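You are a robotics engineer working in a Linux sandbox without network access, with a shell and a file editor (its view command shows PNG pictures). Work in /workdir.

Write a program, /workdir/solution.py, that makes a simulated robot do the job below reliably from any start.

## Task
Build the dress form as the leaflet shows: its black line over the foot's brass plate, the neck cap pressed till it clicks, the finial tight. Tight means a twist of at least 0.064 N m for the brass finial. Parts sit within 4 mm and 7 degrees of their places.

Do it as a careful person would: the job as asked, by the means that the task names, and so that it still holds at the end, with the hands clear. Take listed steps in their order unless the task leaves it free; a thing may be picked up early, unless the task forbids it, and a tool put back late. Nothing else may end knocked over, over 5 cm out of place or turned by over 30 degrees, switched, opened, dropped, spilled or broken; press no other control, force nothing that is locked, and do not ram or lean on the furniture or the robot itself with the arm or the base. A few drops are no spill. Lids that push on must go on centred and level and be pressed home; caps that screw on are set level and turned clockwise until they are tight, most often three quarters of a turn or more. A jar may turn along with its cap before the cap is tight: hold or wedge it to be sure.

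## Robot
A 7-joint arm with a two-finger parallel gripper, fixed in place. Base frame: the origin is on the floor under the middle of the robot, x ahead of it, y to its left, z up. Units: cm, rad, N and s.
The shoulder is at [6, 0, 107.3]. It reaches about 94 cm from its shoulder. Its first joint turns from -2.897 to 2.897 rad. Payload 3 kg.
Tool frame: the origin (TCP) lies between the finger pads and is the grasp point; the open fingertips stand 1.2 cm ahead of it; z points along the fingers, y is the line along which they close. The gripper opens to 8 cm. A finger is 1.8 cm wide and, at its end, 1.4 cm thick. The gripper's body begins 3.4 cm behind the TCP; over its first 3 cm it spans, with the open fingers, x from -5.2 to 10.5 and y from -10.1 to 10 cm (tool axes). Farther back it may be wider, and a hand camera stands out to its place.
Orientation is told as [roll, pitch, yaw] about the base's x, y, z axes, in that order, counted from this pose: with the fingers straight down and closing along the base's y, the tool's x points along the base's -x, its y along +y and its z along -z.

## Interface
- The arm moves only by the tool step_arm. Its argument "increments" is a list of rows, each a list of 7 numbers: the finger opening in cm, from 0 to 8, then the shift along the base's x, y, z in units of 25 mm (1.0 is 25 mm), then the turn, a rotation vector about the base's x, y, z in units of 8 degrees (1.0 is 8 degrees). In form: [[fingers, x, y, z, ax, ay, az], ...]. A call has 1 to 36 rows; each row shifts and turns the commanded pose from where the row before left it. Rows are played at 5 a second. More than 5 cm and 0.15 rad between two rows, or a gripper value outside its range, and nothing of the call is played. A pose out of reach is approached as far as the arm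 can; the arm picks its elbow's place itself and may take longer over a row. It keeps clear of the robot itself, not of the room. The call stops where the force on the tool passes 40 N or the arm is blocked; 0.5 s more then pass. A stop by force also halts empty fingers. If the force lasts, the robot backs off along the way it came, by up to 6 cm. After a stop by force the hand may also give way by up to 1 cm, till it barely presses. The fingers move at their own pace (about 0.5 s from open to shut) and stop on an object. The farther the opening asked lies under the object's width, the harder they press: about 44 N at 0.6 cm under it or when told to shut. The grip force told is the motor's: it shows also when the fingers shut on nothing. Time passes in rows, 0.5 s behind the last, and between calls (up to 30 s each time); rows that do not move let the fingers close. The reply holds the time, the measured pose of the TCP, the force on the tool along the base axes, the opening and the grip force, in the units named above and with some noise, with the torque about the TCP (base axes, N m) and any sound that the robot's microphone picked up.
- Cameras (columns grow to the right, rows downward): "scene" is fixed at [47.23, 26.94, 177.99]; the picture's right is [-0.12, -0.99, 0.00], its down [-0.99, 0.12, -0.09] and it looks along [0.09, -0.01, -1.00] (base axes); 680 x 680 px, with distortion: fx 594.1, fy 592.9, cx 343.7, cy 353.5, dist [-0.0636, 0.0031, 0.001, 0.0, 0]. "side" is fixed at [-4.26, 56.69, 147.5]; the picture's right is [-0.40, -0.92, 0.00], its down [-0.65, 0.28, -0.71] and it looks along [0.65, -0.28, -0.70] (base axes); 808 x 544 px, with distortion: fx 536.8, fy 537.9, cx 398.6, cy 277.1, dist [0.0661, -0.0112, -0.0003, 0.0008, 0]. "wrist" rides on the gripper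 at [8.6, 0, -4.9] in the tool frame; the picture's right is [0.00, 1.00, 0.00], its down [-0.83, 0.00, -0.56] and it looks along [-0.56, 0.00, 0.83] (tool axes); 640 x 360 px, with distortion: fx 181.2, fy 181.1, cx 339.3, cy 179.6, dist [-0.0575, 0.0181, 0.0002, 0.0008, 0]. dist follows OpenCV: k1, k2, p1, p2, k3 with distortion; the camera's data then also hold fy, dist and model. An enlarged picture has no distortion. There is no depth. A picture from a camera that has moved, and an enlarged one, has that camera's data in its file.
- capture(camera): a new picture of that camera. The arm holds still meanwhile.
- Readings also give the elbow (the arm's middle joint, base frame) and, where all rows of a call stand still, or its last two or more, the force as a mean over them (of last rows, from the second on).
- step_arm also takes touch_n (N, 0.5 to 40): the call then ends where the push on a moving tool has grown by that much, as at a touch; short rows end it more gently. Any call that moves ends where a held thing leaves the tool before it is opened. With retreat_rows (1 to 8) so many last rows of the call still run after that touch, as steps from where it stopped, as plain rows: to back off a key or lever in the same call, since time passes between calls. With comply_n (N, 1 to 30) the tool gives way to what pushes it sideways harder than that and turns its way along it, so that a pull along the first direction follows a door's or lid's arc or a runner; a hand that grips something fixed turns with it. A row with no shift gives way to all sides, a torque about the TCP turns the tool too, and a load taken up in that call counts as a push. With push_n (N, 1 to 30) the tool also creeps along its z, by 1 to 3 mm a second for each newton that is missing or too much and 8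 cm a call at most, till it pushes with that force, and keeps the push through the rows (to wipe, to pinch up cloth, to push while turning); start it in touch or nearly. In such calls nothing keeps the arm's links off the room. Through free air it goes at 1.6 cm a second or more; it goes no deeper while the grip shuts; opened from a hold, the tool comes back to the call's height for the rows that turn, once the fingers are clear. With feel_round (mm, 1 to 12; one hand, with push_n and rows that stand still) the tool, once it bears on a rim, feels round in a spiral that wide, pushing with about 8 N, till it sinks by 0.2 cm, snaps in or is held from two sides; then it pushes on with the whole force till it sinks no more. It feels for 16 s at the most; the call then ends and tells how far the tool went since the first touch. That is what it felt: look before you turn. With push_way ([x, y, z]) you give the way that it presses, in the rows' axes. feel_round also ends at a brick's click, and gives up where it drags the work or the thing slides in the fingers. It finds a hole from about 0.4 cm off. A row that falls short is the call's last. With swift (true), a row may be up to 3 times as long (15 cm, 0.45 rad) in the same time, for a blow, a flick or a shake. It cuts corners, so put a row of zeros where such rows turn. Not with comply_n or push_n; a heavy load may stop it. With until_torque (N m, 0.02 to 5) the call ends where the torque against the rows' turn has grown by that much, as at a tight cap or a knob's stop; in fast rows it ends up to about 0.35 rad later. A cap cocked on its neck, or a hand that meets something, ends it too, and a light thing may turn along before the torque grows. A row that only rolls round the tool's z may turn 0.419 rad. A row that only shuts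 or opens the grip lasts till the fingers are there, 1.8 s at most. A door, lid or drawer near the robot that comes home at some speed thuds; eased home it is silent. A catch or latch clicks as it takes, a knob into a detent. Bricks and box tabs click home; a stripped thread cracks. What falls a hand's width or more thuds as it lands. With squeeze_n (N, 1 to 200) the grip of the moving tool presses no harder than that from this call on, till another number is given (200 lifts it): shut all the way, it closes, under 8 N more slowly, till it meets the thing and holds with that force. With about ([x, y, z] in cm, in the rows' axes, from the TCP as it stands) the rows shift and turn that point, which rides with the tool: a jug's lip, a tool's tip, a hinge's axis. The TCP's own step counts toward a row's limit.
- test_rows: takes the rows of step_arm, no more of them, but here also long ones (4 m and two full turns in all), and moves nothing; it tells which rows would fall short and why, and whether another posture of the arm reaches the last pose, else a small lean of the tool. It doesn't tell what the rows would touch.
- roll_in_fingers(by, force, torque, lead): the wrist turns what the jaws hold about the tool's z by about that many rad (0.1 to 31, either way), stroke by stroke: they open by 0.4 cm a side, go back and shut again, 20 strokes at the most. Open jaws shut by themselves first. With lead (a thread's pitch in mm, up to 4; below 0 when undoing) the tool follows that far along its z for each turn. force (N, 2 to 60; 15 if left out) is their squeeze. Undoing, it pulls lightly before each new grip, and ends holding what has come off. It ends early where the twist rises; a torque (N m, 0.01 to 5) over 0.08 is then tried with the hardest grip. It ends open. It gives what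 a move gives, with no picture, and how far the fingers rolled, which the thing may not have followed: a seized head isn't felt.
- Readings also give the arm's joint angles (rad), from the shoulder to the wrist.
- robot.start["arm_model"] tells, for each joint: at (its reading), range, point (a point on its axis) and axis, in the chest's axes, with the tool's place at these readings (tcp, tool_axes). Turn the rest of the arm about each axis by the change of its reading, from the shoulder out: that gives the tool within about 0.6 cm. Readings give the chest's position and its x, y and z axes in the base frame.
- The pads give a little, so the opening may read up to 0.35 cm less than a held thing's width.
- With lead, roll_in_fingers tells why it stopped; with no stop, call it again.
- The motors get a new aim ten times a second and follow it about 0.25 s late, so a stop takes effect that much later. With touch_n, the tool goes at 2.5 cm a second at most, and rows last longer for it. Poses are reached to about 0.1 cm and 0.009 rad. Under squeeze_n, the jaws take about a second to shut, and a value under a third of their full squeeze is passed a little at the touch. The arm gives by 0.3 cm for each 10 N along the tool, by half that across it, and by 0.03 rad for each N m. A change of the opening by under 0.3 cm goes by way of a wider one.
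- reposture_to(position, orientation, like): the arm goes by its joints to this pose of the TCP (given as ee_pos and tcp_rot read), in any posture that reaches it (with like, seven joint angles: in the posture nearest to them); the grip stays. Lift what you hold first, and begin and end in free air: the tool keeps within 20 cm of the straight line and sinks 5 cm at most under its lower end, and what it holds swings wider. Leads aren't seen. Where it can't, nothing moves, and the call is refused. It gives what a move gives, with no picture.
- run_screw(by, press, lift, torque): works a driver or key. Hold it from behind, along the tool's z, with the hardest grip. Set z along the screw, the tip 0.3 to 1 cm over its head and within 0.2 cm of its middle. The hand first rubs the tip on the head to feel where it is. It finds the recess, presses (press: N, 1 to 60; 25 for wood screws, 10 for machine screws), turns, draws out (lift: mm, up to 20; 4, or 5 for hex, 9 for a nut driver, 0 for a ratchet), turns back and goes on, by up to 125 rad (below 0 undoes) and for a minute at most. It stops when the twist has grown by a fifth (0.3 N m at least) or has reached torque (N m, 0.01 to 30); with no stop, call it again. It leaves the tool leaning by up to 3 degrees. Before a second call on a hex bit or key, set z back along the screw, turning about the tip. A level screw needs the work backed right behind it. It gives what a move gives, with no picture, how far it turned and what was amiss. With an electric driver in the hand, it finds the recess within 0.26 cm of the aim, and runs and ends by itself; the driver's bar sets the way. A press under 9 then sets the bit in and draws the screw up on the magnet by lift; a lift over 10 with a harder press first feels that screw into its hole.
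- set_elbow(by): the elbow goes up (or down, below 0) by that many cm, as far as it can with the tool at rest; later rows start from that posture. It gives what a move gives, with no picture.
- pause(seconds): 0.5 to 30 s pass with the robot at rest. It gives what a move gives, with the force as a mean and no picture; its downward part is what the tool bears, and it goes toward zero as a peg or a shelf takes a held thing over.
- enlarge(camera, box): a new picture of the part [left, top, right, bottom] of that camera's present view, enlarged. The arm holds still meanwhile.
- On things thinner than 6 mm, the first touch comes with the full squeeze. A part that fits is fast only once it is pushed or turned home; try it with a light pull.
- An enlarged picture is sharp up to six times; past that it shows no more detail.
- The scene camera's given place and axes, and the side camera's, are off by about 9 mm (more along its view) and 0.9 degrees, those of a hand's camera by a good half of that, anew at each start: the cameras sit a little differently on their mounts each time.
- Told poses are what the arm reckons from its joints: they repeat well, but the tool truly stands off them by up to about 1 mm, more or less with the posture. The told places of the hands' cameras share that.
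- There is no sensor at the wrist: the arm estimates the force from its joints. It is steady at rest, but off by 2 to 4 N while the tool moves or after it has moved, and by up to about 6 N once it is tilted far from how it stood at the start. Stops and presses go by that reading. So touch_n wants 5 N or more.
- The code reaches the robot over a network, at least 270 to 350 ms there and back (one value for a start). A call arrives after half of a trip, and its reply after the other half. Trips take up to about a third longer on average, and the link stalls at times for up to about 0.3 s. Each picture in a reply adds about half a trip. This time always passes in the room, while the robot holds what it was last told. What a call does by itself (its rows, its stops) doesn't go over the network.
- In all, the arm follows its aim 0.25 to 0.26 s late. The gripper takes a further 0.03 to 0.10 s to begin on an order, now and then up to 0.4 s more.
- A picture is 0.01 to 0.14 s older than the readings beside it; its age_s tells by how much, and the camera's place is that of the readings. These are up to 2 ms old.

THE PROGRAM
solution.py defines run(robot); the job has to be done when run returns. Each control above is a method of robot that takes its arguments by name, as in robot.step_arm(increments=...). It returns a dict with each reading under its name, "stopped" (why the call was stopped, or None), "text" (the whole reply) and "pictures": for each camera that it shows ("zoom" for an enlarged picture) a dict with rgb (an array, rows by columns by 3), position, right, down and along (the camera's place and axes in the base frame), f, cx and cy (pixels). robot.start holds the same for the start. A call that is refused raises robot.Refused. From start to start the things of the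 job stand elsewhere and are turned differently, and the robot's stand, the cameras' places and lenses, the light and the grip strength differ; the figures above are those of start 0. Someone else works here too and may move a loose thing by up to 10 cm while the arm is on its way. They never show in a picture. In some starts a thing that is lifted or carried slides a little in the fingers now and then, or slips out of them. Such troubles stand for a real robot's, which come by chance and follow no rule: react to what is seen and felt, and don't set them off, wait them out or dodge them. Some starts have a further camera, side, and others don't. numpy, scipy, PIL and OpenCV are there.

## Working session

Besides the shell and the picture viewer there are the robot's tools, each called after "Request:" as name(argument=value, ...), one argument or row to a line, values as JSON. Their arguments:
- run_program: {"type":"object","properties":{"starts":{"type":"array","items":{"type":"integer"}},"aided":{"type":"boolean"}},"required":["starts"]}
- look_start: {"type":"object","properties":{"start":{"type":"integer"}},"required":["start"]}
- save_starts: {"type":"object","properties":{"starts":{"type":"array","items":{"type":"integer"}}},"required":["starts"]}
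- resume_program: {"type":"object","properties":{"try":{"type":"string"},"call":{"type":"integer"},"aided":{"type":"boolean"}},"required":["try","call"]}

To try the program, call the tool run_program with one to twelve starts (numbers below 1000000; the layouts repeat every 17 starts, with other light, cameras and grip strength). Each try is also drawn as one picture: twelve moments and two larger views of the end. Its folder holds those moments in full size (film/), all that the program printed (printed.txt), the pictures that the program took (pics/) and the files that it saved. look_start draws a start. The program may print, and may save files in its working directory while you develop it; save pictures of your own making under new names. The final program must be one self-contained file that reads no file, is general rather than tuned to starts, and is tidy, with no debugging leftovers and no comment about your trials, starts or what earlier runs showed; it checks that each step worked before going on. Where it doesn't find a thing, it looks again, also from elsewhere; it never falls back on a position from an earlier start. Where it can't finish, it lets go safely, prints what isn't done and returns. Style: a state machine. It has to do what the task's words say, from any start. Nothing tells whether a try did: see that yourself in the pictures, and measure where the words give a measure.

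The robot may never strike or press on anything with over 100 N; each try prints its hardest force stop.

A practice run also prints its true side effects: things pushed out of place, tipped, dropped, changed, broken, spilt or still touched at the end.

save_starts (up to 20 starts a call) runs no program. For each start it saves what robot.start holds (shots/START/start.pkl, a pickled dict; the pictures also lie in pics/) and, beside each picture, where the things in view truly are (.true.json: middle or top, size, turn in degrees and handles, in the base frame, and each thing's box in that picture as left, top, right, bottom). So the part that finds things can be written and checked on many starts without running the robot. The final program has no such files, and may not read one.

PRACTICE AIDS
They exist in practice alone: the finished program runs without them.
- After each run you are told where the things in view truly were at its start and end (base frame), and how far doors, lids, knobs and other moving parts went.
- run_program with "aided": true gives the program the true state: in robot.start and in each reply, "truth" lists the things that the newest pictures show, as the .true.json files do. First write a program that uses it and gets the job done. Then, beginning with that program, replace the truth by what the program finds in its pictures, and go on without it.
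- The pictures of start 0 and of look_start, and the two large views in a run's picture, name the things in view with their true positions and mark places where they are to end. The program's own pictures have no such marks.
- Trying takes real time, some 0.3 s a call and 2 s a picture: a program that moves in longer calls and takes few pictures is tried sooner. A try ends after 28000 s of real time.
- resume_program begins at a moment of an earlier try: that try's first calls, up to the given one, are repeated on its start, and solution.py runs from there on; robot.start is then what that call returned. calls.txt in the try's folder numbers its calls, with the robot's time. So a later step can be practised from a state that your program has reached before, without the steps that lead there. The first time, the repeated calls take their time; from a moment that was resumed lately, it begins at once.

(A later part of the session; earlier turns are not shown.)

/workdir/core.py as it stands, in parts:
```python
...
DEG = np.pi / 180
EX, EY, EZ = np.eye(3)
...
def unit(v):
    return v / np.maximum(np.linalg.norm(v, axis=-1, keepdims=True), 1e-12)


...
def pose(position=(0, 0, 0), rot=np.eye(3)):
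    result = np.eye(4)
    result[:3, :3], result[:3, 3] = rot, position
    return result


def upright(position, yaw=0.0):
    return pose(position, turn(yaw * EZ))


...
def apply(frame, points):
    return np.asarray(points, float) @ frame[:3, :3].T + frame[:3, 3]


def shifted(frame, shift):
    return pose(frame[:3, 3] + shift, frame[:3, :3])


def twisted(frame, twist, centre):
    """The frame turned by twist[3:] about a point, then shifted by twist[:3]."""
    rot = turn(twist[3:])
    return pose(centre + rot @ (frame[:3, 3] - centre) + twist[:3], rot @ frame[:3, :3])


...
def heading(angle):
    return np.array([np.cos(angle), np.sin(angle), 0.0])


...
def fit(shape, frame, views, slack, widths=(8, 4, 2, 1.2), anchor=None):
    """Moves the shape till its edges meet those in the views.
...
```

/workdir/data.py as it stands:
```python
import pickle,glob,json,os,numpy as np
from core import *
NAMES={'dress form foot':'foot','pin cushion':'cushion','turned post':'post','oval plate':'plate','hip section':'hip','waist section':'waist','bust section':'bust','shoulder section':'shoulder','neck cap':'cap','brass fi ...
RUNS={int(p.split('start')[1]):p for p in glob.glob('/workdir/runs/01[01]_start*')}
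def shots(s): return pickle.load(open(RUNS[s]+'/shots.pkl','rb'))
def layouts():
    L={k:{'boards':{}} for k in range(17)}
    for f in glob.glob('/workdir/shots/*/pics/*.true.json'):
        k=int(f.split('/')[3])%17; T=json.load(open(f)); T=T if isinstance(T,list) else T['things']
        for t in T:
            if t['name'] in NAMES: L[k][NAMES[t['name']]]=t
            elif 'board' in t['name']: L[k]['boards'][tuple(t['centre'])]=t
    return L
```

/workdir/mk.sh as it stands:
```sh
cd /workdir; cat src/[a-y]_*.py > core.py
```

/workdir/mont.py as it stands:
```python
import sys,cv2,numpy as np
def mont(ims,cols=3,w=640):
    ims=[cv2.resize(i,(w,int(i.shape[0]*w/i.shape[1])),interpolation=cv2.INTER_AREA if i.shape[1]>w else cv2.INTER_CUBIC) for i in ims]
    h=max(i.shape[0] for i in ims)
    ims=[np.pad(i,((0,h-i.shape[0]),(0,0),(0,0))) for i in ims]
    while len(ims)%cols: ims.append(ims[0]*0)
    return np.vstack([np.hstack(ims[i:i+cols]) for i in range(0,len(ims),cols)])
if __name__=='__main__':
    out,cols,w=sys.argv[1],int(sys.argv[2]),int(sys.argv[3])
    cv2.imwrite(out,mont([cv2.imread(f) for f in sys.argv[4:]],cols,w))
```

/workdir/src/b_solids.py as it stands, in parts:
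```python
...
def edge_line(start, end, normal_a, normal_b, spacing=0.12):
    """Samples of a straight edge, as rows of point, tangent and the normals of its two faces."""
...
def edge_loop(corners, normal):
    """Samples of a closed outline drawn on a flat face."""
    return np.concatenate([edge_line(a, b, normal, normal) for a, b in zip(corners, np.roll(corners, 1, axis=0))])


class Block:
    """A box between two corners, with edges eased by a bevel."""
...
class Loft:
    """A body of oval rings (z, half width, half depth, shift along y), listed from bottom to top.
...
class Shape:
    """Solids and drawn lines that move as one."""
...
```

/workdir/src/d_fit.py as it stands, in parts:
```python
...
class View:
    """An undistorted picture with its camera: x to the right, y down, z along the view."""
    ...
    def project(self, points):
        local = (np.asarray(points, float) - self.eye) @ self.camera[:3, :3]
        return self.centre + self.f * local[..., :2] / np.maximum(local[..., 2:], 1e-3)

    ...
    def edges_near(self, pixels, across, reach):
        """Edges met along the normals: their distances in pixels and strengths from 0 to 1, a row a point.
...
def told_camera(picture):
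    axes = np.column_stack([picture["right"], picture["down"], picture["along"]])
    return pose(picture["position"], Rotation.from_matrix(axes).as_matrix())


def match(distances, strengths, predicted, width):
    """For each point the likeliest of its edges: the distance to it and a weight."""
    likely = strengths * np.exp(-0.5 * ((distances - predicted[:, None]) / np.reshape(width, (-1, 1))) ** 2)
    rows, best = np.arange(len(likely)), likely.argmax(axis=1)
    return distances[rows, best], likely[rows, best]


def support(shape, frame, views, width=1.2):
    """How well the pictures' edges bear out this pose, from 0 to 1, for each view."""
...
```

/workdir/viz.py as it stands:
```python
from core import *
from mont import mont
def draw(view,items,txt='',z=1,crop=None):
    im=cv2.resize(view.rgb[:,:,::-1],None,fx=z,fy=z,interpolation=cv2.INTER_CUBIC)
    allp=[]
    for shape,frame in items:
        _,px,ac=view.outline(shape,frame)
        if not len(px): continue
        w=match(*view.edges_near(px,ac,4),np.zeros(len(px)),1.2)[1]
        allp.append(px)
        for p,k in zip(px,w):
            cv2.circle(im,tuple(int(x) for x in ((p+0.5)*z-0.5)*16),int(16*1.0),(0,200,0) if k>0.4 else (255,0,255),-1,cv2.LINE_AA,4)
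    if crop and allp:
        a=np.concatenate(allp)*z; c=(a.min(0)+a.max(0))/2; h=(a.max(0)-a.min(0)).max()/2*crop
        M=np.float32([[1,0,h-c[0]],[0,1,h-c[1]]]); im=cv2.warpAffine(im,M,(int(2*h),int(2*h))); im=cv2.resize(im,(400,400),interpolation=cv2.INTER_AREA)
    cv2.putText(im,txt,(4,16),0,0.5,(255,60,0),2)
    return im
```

```bash
cd /workdir; cat > src/c_parts.py <<'E'
# ---------------------------------------------------------------- the parts
# Each part's frame lies in its underside, on the form's axis, with x along the oval and the front at -y.

TABLE = 74.0
BOARD = 0.8
OVAL = 2.3


def tenon(z, half_x=1.165, half_y=0.777, height=1.93):
    return Block([-half_x, -half_y, z], [half_x, half_y, z + height], rooted=True)


def front_line(loft):
    """The corners of the line down the front of a loft."""
    return np.array([(0, y - b - 0.02, z) for z, _, b, y in loft.rings])


def section_shape(lofts, others):
    marks = []
    for corners, side in itertools.product(map(front_line, lofts), (-0.1, 0.1)):
        for lower, upper in zip(corners, corners[1:]):
            normal = unit(np.cross(EX, upper - lower))
            marks.append(edge_line(lower + side * EX, upper + side * EX, normal, normal))
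    return Shape(lofts + others, marks)


def rim(radius, z):
    """A circle that shows from above."""
    edges = Loft([(z - 1, radius), (z, radius)], sharp=(-1,)).edges
    edges[:, 2] = EZ
    return edges


def flat_box(half_x, half_y, z):
    return np.array([[-half_x, -half_y, z], [half_x, -half_y, z], [half_x, half_y, z], [-half_x, half_y, z]])


HIP = Loft([(0, 4.60, 3.11, 0.09), (1.2, 4.67, 3.20, 0.135), (2.4, 4.66, 3.22, 0.16), (3.6, 4.345, 3.04, 0.11),
            (4.79, 3.895, 2.75, 0.04)], power=OVAL)
WAIST = Loft([(0, 3.90, 2.755, 0.035), (0.92, 3.56, 2.53, 0), (1.84, 3.24, 2.30, -0.03), (2.76, 3.15, 2.26, -0.05),
              (3.68, 3.33, 2.38, -0.08), (4.6, 3.54, 2.49, -0.15)], power=OVAL)
BUST = Loft([(0, 3.55, 2.46, -0.13), (1.05, 3.85, 2.79, -0.32), (2.1, 3.96, 3.05, -0.46), (3.15, 4.20, 3.0, -0.30),
             (4.2, 4.33, 2.81, -0.095)], power=OVAL)
SHOULDER = Loft([(0, 4.33, 2.825, -0.10), (0.8, 4.6, 2.62, 0), (1.6, 4.8, 2.39, 0.07), (2.1, 4.735, 2.16, 0.08),
                 (2.6, 4.33, 1.94, 0.09), (3.1, 3.29, 1.68, 0.10), (3.6, 1.865, 1.43, 0.09), (4.0, 1.33, 1.35, 0.045)],
                sharp=(0,), power=OVAL)
NECK = Loft([(4.0, 1.3), (4.6, 1.31), (5.79, 1.285)], sharp=(-1,))

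SHAPES = {
    "foot": Shape([Loft([(0, 5.75), (0.46, 5.75), (1.0, 3.37)], sharp=(0,)), Loft([(1.0, 3.37), (2.36, 3.37)], sharp=(-1,)),
                   Block([-1.5, -3.55, 1.45], [1.5, -2.9, 2.21])], [edge_loop(flat_box(0.61, 0.457, 2.36), EZ)]),
    "cushion": Shape([Loft([(0, 2.35), (0.34, 2.71), (0.95, 2.88), (1.48, 2.71), (1.83, 2.23)], sharp=(), bore=1.38)],
                     [rim(1.02, 1.44), rim(1.38, 1.83)]),
    "post": Shape([Block([-0.576, -0.4, 0], [0.576, 0.4, 1.6]), tenon(7.8, 0.576, 0.4, 1.57),
                   Loft([(1.6, 0.88), (3.77, 0.88), (4.2, 0.63), (4.7, 0.83), (5.2, 0.63), (5.63, 0.88), (7.8, 0.88)])]),
    "plate": Shape([Loft([(0, 4.42, 2.92), (0.15, 4.57, 3.08), (0.82, 4.57, 3.08), (0.97, 4.42, 2.92)], sharp=(),
                         power=OVAL), tenon(0.97)]),
    "hip": section_shape([HIP], [tenon(4.79)]),
    "waist": section_shape([WAIST], [tenon(4.6)]),
    "bust": section_shape([BUST], [tenon(4.2)]),
    "shoulder": section_shape([SHOULDER, NECK], [Loft([(5.79, 0.49), (6.39, 0.49), (6.575, 0.38)], sharp=(0,))]),
    "cap": Shape([Loft([(0, 1.385), (0.57, 1.44), (1.06, 1.44), (1.41, 1.2)]),
                  Loft([(1.41, 0.29), (2.12, 0.29), (2.3, 0.19)], sharp=(0,))]),
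    "finial": Shape([Loft([(0, 0.77), (0.1, 0.775), (0.5, 0.575), (0.72, 0.85), (1.21, 1.09), (1.98, 1.135), (2.58, 0.79)])]),
}
E
cat > src/e_find.py <<'E'
# ---------------------------------------------------------------- finding things

def mosaic(pictures, middle, azimuth):
    """Enlarged pictures of one camera, joined into a view straight down on the table around middle."""
    per_cm, size = 14.0, np.array([1900, 1200])
    eye = np.asarray(pictures[0]["position"], float)
    camera = pose(eye, np.column_stack([heading(azimuth - 90 * DEG), -heading(azimuth), -EZ]))
    f = per_cm * (eye[2] - TABLE)
    cx, cy = size / 2 - per_cm * (middle - eye) @ camera[:3, :2]
    rays = camera[:3, :3] @ np.linalg.inv([[f, 0, cx], [0, f, cy], [0, 0, 1]])
    total = np.zeros((*size[::-1], 4), np.float32)
    for picture in pictures:
        rows, columns = picture["rgb"].shape[:2]
        weight = np.outer(np.hanning(rows), np.hanning(columns)).astype(np.float32)[..., None]
        lens = np.array([[picture["f"], 0, picture["cx"]], [0, picture["f"], picture["cy"]], [0, 0, 1]])
        total += cv2.warpPerspective(np.dstack([picture["rgb"] * weight, weight]),
                                     lens @ told_camera(picture)[:3, :3].T @ rays, tuple(size),
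                                     flags=cv2.INTER_LINEAR | cv2.WARP_INVERSE_MAP)
    rgb = (total[..., :3] / np.maximum(total[..., 3:], 1e-12)).astype(np.uint8)
    return View({"rgb": rgb, "f": f, "cx": cx, "cy": cy}, camera)
E
sh mk.sh; cat >> data.py <<'E'
def top_view(s):
    S=shots(s); c=S[4]['pic']; P=np.array(c['position']);a=np.array(c['along']); hit=P+a*(74-P[2])/a[2]
    return mosaic([x['pic'] for x in S[5:]],hit,np.arctan2(hit[1],hit[0]-6))
def true_frame(n,t):
    T=upright([*t['centre'][:2],t['centre'][2]-t['size'][2]/2],t['yaw']*DEG)
    return T@upright([0,{'bust':0.42,'hip':-0.2}.get(n,0),0])
E
cat > t4.py <<'E'
from data import *
from mont import mont
import time
t=time.time(); vs=[top_view(s) for s in(102,114)]; print(time.time()-t)
cv2.imwrite('v/m.png',np.vstack([cv2.resize(v.rgb[:,:,::-1],None,fx=.7,fy=.7,interpolation=cv2.INTER_AREA) for v in vs]))
E
python3 t4.py
```

```text
0.5208041667938232
```

View /workdir/v/m.png

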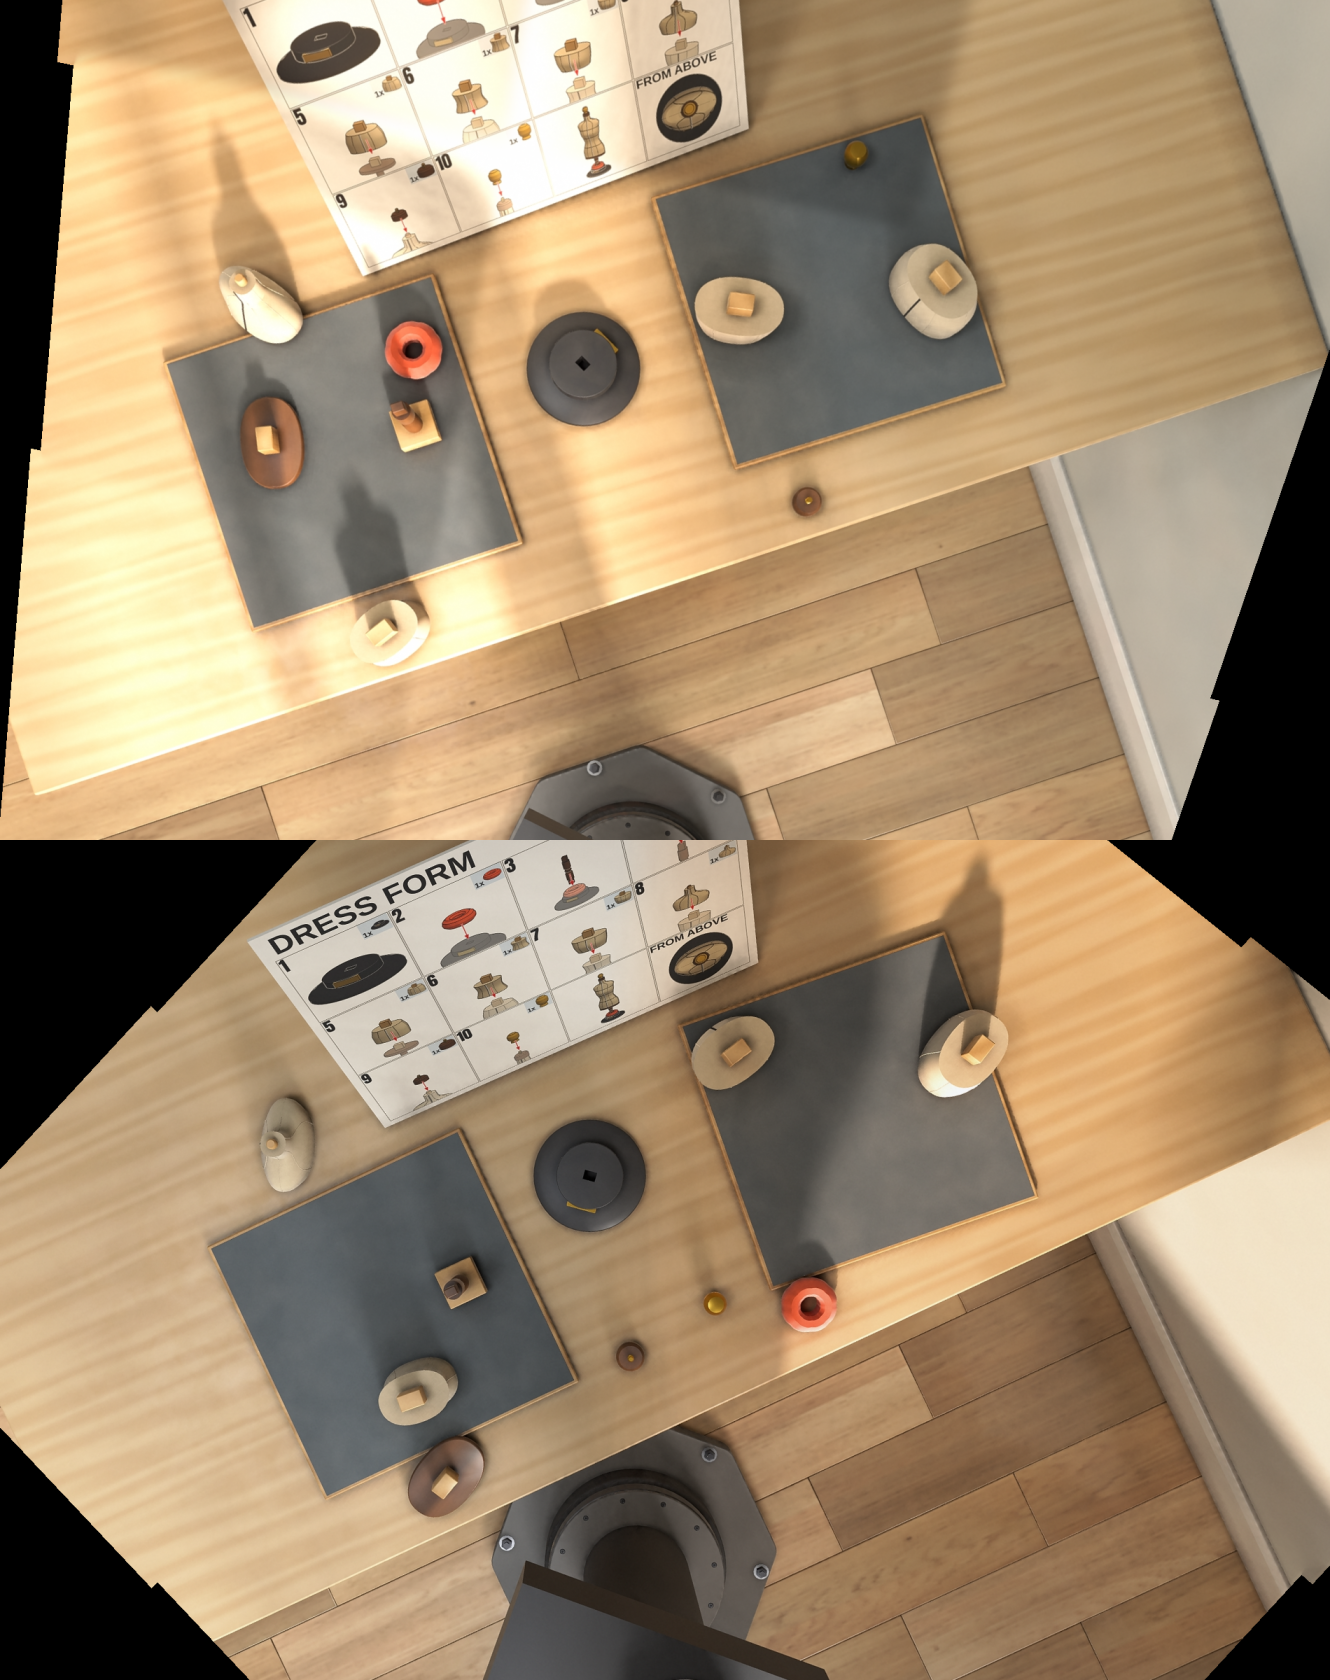

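```bash
cd /workdir; python3 - <<'E'
s=open('src/e_find.py').read()
s=s.replace("def mosaic(pictures, middle, azimuth):","def mosaic(pictures, middle, reach):")
s=s.replace("per_cm, size = 14.0, np.array([1900, 1200])","per_cm = 14\n    size = np.full(2, 2 * per_cm * reach)")
s=s.replace("np.column_stack([heading(azimuth - 90 * DEG), -heading(azimuth), -EZ])","np.column_stack([-EY, -EX, -EZ])")
open('src/e_find.py','w').write(s)
s=open('data.py').read()
s=s.replace("hit,np.arctan2(hit[1],hit[0]-6))","hit,64)")
open('data.py','w').write(s)
E
sh mk.sh; cat > t5.py <<'E'
from data import *
from viz import *
L=layouts(); out={}; ims=[]
for s in range(102,119):
    v=top_view(s); Ls=L[s%17]; res={}
    # common shift from the foot
    T0=true_frame('foot',Ls['foot']); best=max(((support(SHAPES['foot'],T,[v])[0],i,T) for i,T in enumerate(fit(SHAPES['foot'],shifted(T0,[dx,dy,0]),[v],[2,2,.3,.01,.01,.05]) for dx in np.arange(-3,3.1,1) for dy in np.arange(-3,3.1,1))))
    sh=best[2][:3,3]-T0[:3,3]; sh[2]=0
    for n in SHAPES:
        T0=shifted(true_frame(n,Ls[n]),sh); tl=Ls[n]['tilt']*DEG
        Ts=[twisted(T0,np.r_[dx,dy,0,heading(a)*tl],apply(T0,SHAPES[n].middle)) for a in (np.arange(8)*np.pi/4 if tl>0.03 else [0]) for dx in(-.7,0,.7) for dy in(-.7,0,.7)]
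        Ts=[fit(SHAPES[n],T,[v],[1,1,.3,.1 if tl>0.03 else .01,.1 if tl>0.03 else .01,.05],(6,3,1.5,1.2)) for T in Ts]
        sp=[support(SHAPES[n],T,[v])[0] for T in Ts]; T=Ts[np.argmax(sp)]; res[n]=(T,max(sp))
        px=v.project(apply(T,SHAPES[n].cloud)); m=np.zeros(v.rgb.shape[:2],np.uint8); cv2.fillConvexPoly(m,cv2.convexHull(px.astype(np.int32)),1); m=cv2.erode(m,np.ones((5,5)))
        res[n]+=(v.rgb[m>0],)
    c=v.size//2; res['all']=v.rgb[c[1]-560:c[1]+560:6,c[0]-560:c[0]+560:6].reshape(-1,3)
    out[s]=res; print(s,sh.round(1),' '.join('%s %.2f'%(n,res[n][1]) for n in SHAPES),flush=True)
pickle.dump(out,open('top_truth.pkl','wb'))
E
timeout 560 python3 t5.py
```

```text
102 [ 0.9 -0.5  0. ] foot 0.89 cushion 0.73 post 0.66 plate 0.87 hip 0.85 waist 0.76 bust 0.83 shoulder 0.85 cap 0.81 finial 0.76
103 [-3.3  0.4  0. ] foot 0.80 cushion 0.59 post 0.60 plate 0.89 hip 0.67 waist 0.79 bust 0.77 shoulder 0.79 cap 0.81 finial 0.77
104 [0.2 0.5 0. ] foot 0.90 cushion 0.72 post 0.72 plate 0.89 hip 0.82 waist 0.86 bust 0.83 shoulder 0.89 cap 0.74 finial 0.72
105 [-0. -1.  0.] foot 0.86 cushion 0.77 post 0.58 plate 0.88 hip 0.74 waist 0.84 bust 0.76 shoulder 0.80 cap 0.81 finial 0.74
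106 [ 0.2 -2.3  0. ] foot 0.86 cushion 0.80 post 0.62 plate 0.85 hip 0.74 waist 0.85 bust 0.73 shoulder 0.82 cap 0.85 finial 0.72
107 [-0.3  0.4  0. ] foot 0.86 cushion 0.62 post 0.64 plate 0.84 hip 0.85 waist 0.84 bust 0.84 shoulder 0.85 cap 0.87 finial 0.90
108 [1.3 0.9 0. ] foot 0.90 cushion 0.84 post 0.55 plate 0.89 hip 0.80 waist 0.84 bust 0.84 shoulder 0.88 cap 0.81 finial 0.76
109 [1.6 0.7 0. ] foot 0.86 cushion 0.67 post 0.70 plate 0.87 hip 0.78 waist 0.84 bust 0.82 shoulder 0.87 cap 0.92 finial 0.56
110 [0.5 0.7 0. ] foot 0.90 cushion 0.72 post 0.75 plate 0.82 hip 0.86 waist 0.84 bust 0.76 shoulder 0.83 cap 0.82 finial 0.62
111 [-0.6  1.2  0. ] foot 0.82 cushion 0.81 post 0.57 plate 0.87 hip 0.76 waist 0.84 bust 0.84 shoulder 0.83 cap 0.83 finial 0.62
112 [-1.4 -0.3  0. ] foot 0.84 cushion 0.81 post 0.89 plate 0.79 hip 0.78 waist 0.79 bust 0.77 shoulder 0.82 cap 0.78 finial 0.70
113 [-2.8 -2.3  0. ] foot 0.86 cushion 0.81 post 0.63 plate 0.90 hip 0.81 waist 0.86 bust 0.79 shoulder 0.86 cap 0.63 finial 0.61
114 [ 1.1 -1.9  0. ] foot 0.85 cushion 0.82 post 0.62 plate 0.89 hip 0.81 waist 0.78 bust 0.80 shoulder 0.71 cap 0.91 finial 0.84
115 [1.  0.4 0. ] foot 0.89 cushion 0.80 post 0.75 plate 0.91 hip 0.82 waist 0.86 bust 0.82 shoulder 0.76 cap 0.75 finial 0.77
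116 [-1.2  0.2  0. ] foot 0.85 cushion 0.87 post 0.63 plate 0.84 hip 0.88 waist 0.80 bust 0.83 shoulder 0.85 cap 0.83 finial 0.90
117 [ 0.5 -0.3  0. ] foot 0.87 cushion 0.66 post 0.78 plate 0.84 hip 0.87 waist 0.83 bust 0.76 shoulder 0.87 cap 0.77 finial 0.62
118 [-0.8 -1.4  0. ] foot 0.84 cushion 0.79 post 0.59 plate 0.72 hip 0.78 waist 0.81 bust 0.85 shoulder 0.83 cap 0.72 finial 0.67
```

```bash
cd /workdir; cat > t6.py <<'E'
from data import *
out=pickle.load(open('top_truth.pkl','rb'))
def ton(rgb): return np.log(rgb.astype(np.float32)+25)@np.float32([[1/3,1.5,.75],[1/3,-1.5,.75],[1/3,0,-1.5]])
np.set_printoptions(precision=2,suppress=True,linewidth=200)
F={n:[] for n in SHAPES}; tabs=[]
im=np.full((900,1400,3),255,np.uint8)
cols=dict(foot=(0,0,0),cushion=(0,0,255),post=(255,0,255),plate=(128,0,128),hip=(0,160,0),waist=(0,200,0),bust=(0,130,60),shoulder=(80,160,0),cap=(255,0,0),finial=(0,160,255))
for s,r in out.items():
    a=r['all']; a=a[a.sum(1)>0]; t=ton(a); w=(t[:,2]>0.3)&(t[:,1]<0.5); tab=np.median(t[w],0); tabs.append(tab)
    for p in t[::40]-tab: cv2.circle(im,(int(300+p[1]*500),int(450-p[2]*400)),1,(200,200,200),-1)
for (s,r),tab in zip(out.items(),tabs):
    for n in SHAPES:
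        f=np.median(ton(r[n][2]),0)-tab; F[n].append(f); cv2.circle(im,(int(300+f[1]*500),int(450-f[2]*400)),4,cols[n],-1)
print(np.mean(tabs,0),np.std(tabs,0))
for n in F: print(n,np.mean(F[n],0),np.std(F[n],0),np.min(F[n],0),np.max(F[n],0))
cv2.imwrite('v/m.png',im[:,:1100])
E
python3 t6.py
```

```text
[5.14 0.24 0.48] [0.06 0.04 0.07]
foot [-0.64 -0.22 -0.47] [0.06 0.02 0.03] [-0.77 -0.27 -0.53] [-0.52 -0.18 -0.41]
cushion [-0.25  0.77  0.41] [0.07 0.04 0.03] [-0.35  0.7   0.36] [-0.15  0.83  0.48]
post [-0.54  0.13  0.01] [0.13 0.06 0.1 ] [-0.92 -0.04 -0.24] [-0.31  0.27  0.26]
plate [-0.35  0.11 -0.03] [0.08 0.04 0.06] [-0.46  0.01 -0.19] [-0.2   0.2   0.08]
hip [ 0.04 -0.09 -0.14] [0.09 0.01 0.03] [-0.14 -0.12 -0.19] [ 0.25 -0.05 -0.06]
waist [ 0.11 -0.1  -0.16] [0.1  0.03 0.03] [-0.05 -0.18 -0.23] [ 0.33 -0.07 -0.09]
bust [ 0.04 -0.08 -0.13] [0.05 0.01 0.03] [-0.04 -0.1  -0.17] [ 0.13 -0.05 -0.05]
shoulder [ 0.12 -0.12 -0.19] [0.13 0.03 0.05] [-0.2  -0.22 -0.31] [ 0.36 -0.08 -0.1 ]
cap [-0.52  0.17  0.08] [0.1  0.03 0.06] [-0.77  0.08 -0.09] [-0.33  0.22  0.15]
finial [-0.5   0.13  0.98] [0.09 0.02 0.05] [-0.73  0.1   0.88] [-0.4   0.19  1.08]
```

```bash
cd /workdir; cat > t7.py <<'E'
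from data import *
from viz import *
L=layouts(); out=pickle.load(open('top_truth.pkl','rb'))
def sheet(yb,zb,yt,zt,w=21):
    c=np.array([[-w,yb,zb],[w,yb,zb],[w,yt,zt],[-w,yt,zt]]); n=unit(np.cross(c[1]-c[0],c[3]-c[0]))
    return Shape([Block([-1,0,0],[1,1,1])],[edge_loop(c,n)])
ims=[]
for s in (102,104,107,112,115,111):
    v=top_view(s); t=L[s%17]['leaflet']; sh=out[s]['foot'][0][:3,3]-true_frame('foot',L[s%17]['foot'])[:3,3]
    T=upright([*t['centre'][:2],74]+sh,t['yaw']*DEG)
    res=[]
    for yb in np.arange(-10,-5,.25):
        p=apply(T,[[x,yb,0] for x in np.linspace(-20,20,30)]); px=v.project(p); ac=unit(px[-1]-px[0])[::-1]*[1,-1]
        res.append((match(*v.edges_near(px,np.tile(ac,(30,1)),6),np.zeros(30),3)[1].mean(),yb))
    r2=[]
    for yt in np.arange(0,11,.25):
        p=apply(T,[[x,yt,26.5] for x in np.linspace(-20,20,30)]); px=v.project(p); ac=unit(px[-1]-px[0])[::-1]*[1,-1]
        r2.append((match(*v.edges_near(px,np.tile(ac,(30,1)),6),np.zeros(30),3)[1].mean(),yt))
    print(s,np.round(sorted(res)[-3:],2).tolist(),np.round(sorted(r2)[-4:],2).tolist())
    im=v.rgb[:,:,::-1].copy()
    for y,z in((-9.65,0),(-7,0),(5,26.5),(9.65,26.5)):
        px=v.project(apply(T,[[-21,y,z],[21,y,z]])).astype(int); cv2.line(im,tuple(map(int,px[0])),tuple(map(int,px[1])),(255,0,0),3)
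    ims.append(im)
S=pickle.load(open('shots/16/start.pkl','rb')); ims[-1]=np.pad(S['pictures']['side']['rgb'][:,:,::-1],((0,264),(0,0),(0,0)))
cv2.imwrite('v/m.png',mont(ims,3,500))
E
python3 t7.py
```

```text
102 [[0.74, -9.0], [0.77, -9.5], [0.78, -9.25]] [[0.43, 5.25], [0.52, 5.5], [0.55, 1.75], [0.56, 2.0]]
104 [[0.82, -8.75], [0.82, -9.75], [0.93, -9.5]] [[0.5, 5.25], [0.67, 2.0], [0.67, 1.75], [0.75, 5.5]]
107 [[0.74, -9.75], [0.86, -9.0], [0.91, -9.5]] [[0.63, 2.25], [0.67, 5.5], [0.82, 2.5], [0.87, 5.25]]
112 [[0.73, -9.5], [0.78, -9.0], [0.86, -9.25]] [[0.47, 6.25], [0.58, 3.0], [0.6, 6.0], [0.67, 3.25]]
115 [[0.9, -9.0], [0.96, -9.75], [1.0, -9.5]] [[0.52, 5.0], [0.74, 1.5], [0.9, 1.75], [0.92, 5.25]]
111 [[0.82, -9.0], [0.87, -8.75], [0.95, -9.5]] [[0.63, 8.0], [0.67, 1.75], [0.72, 5.25], [0.77, 1.5]]
```

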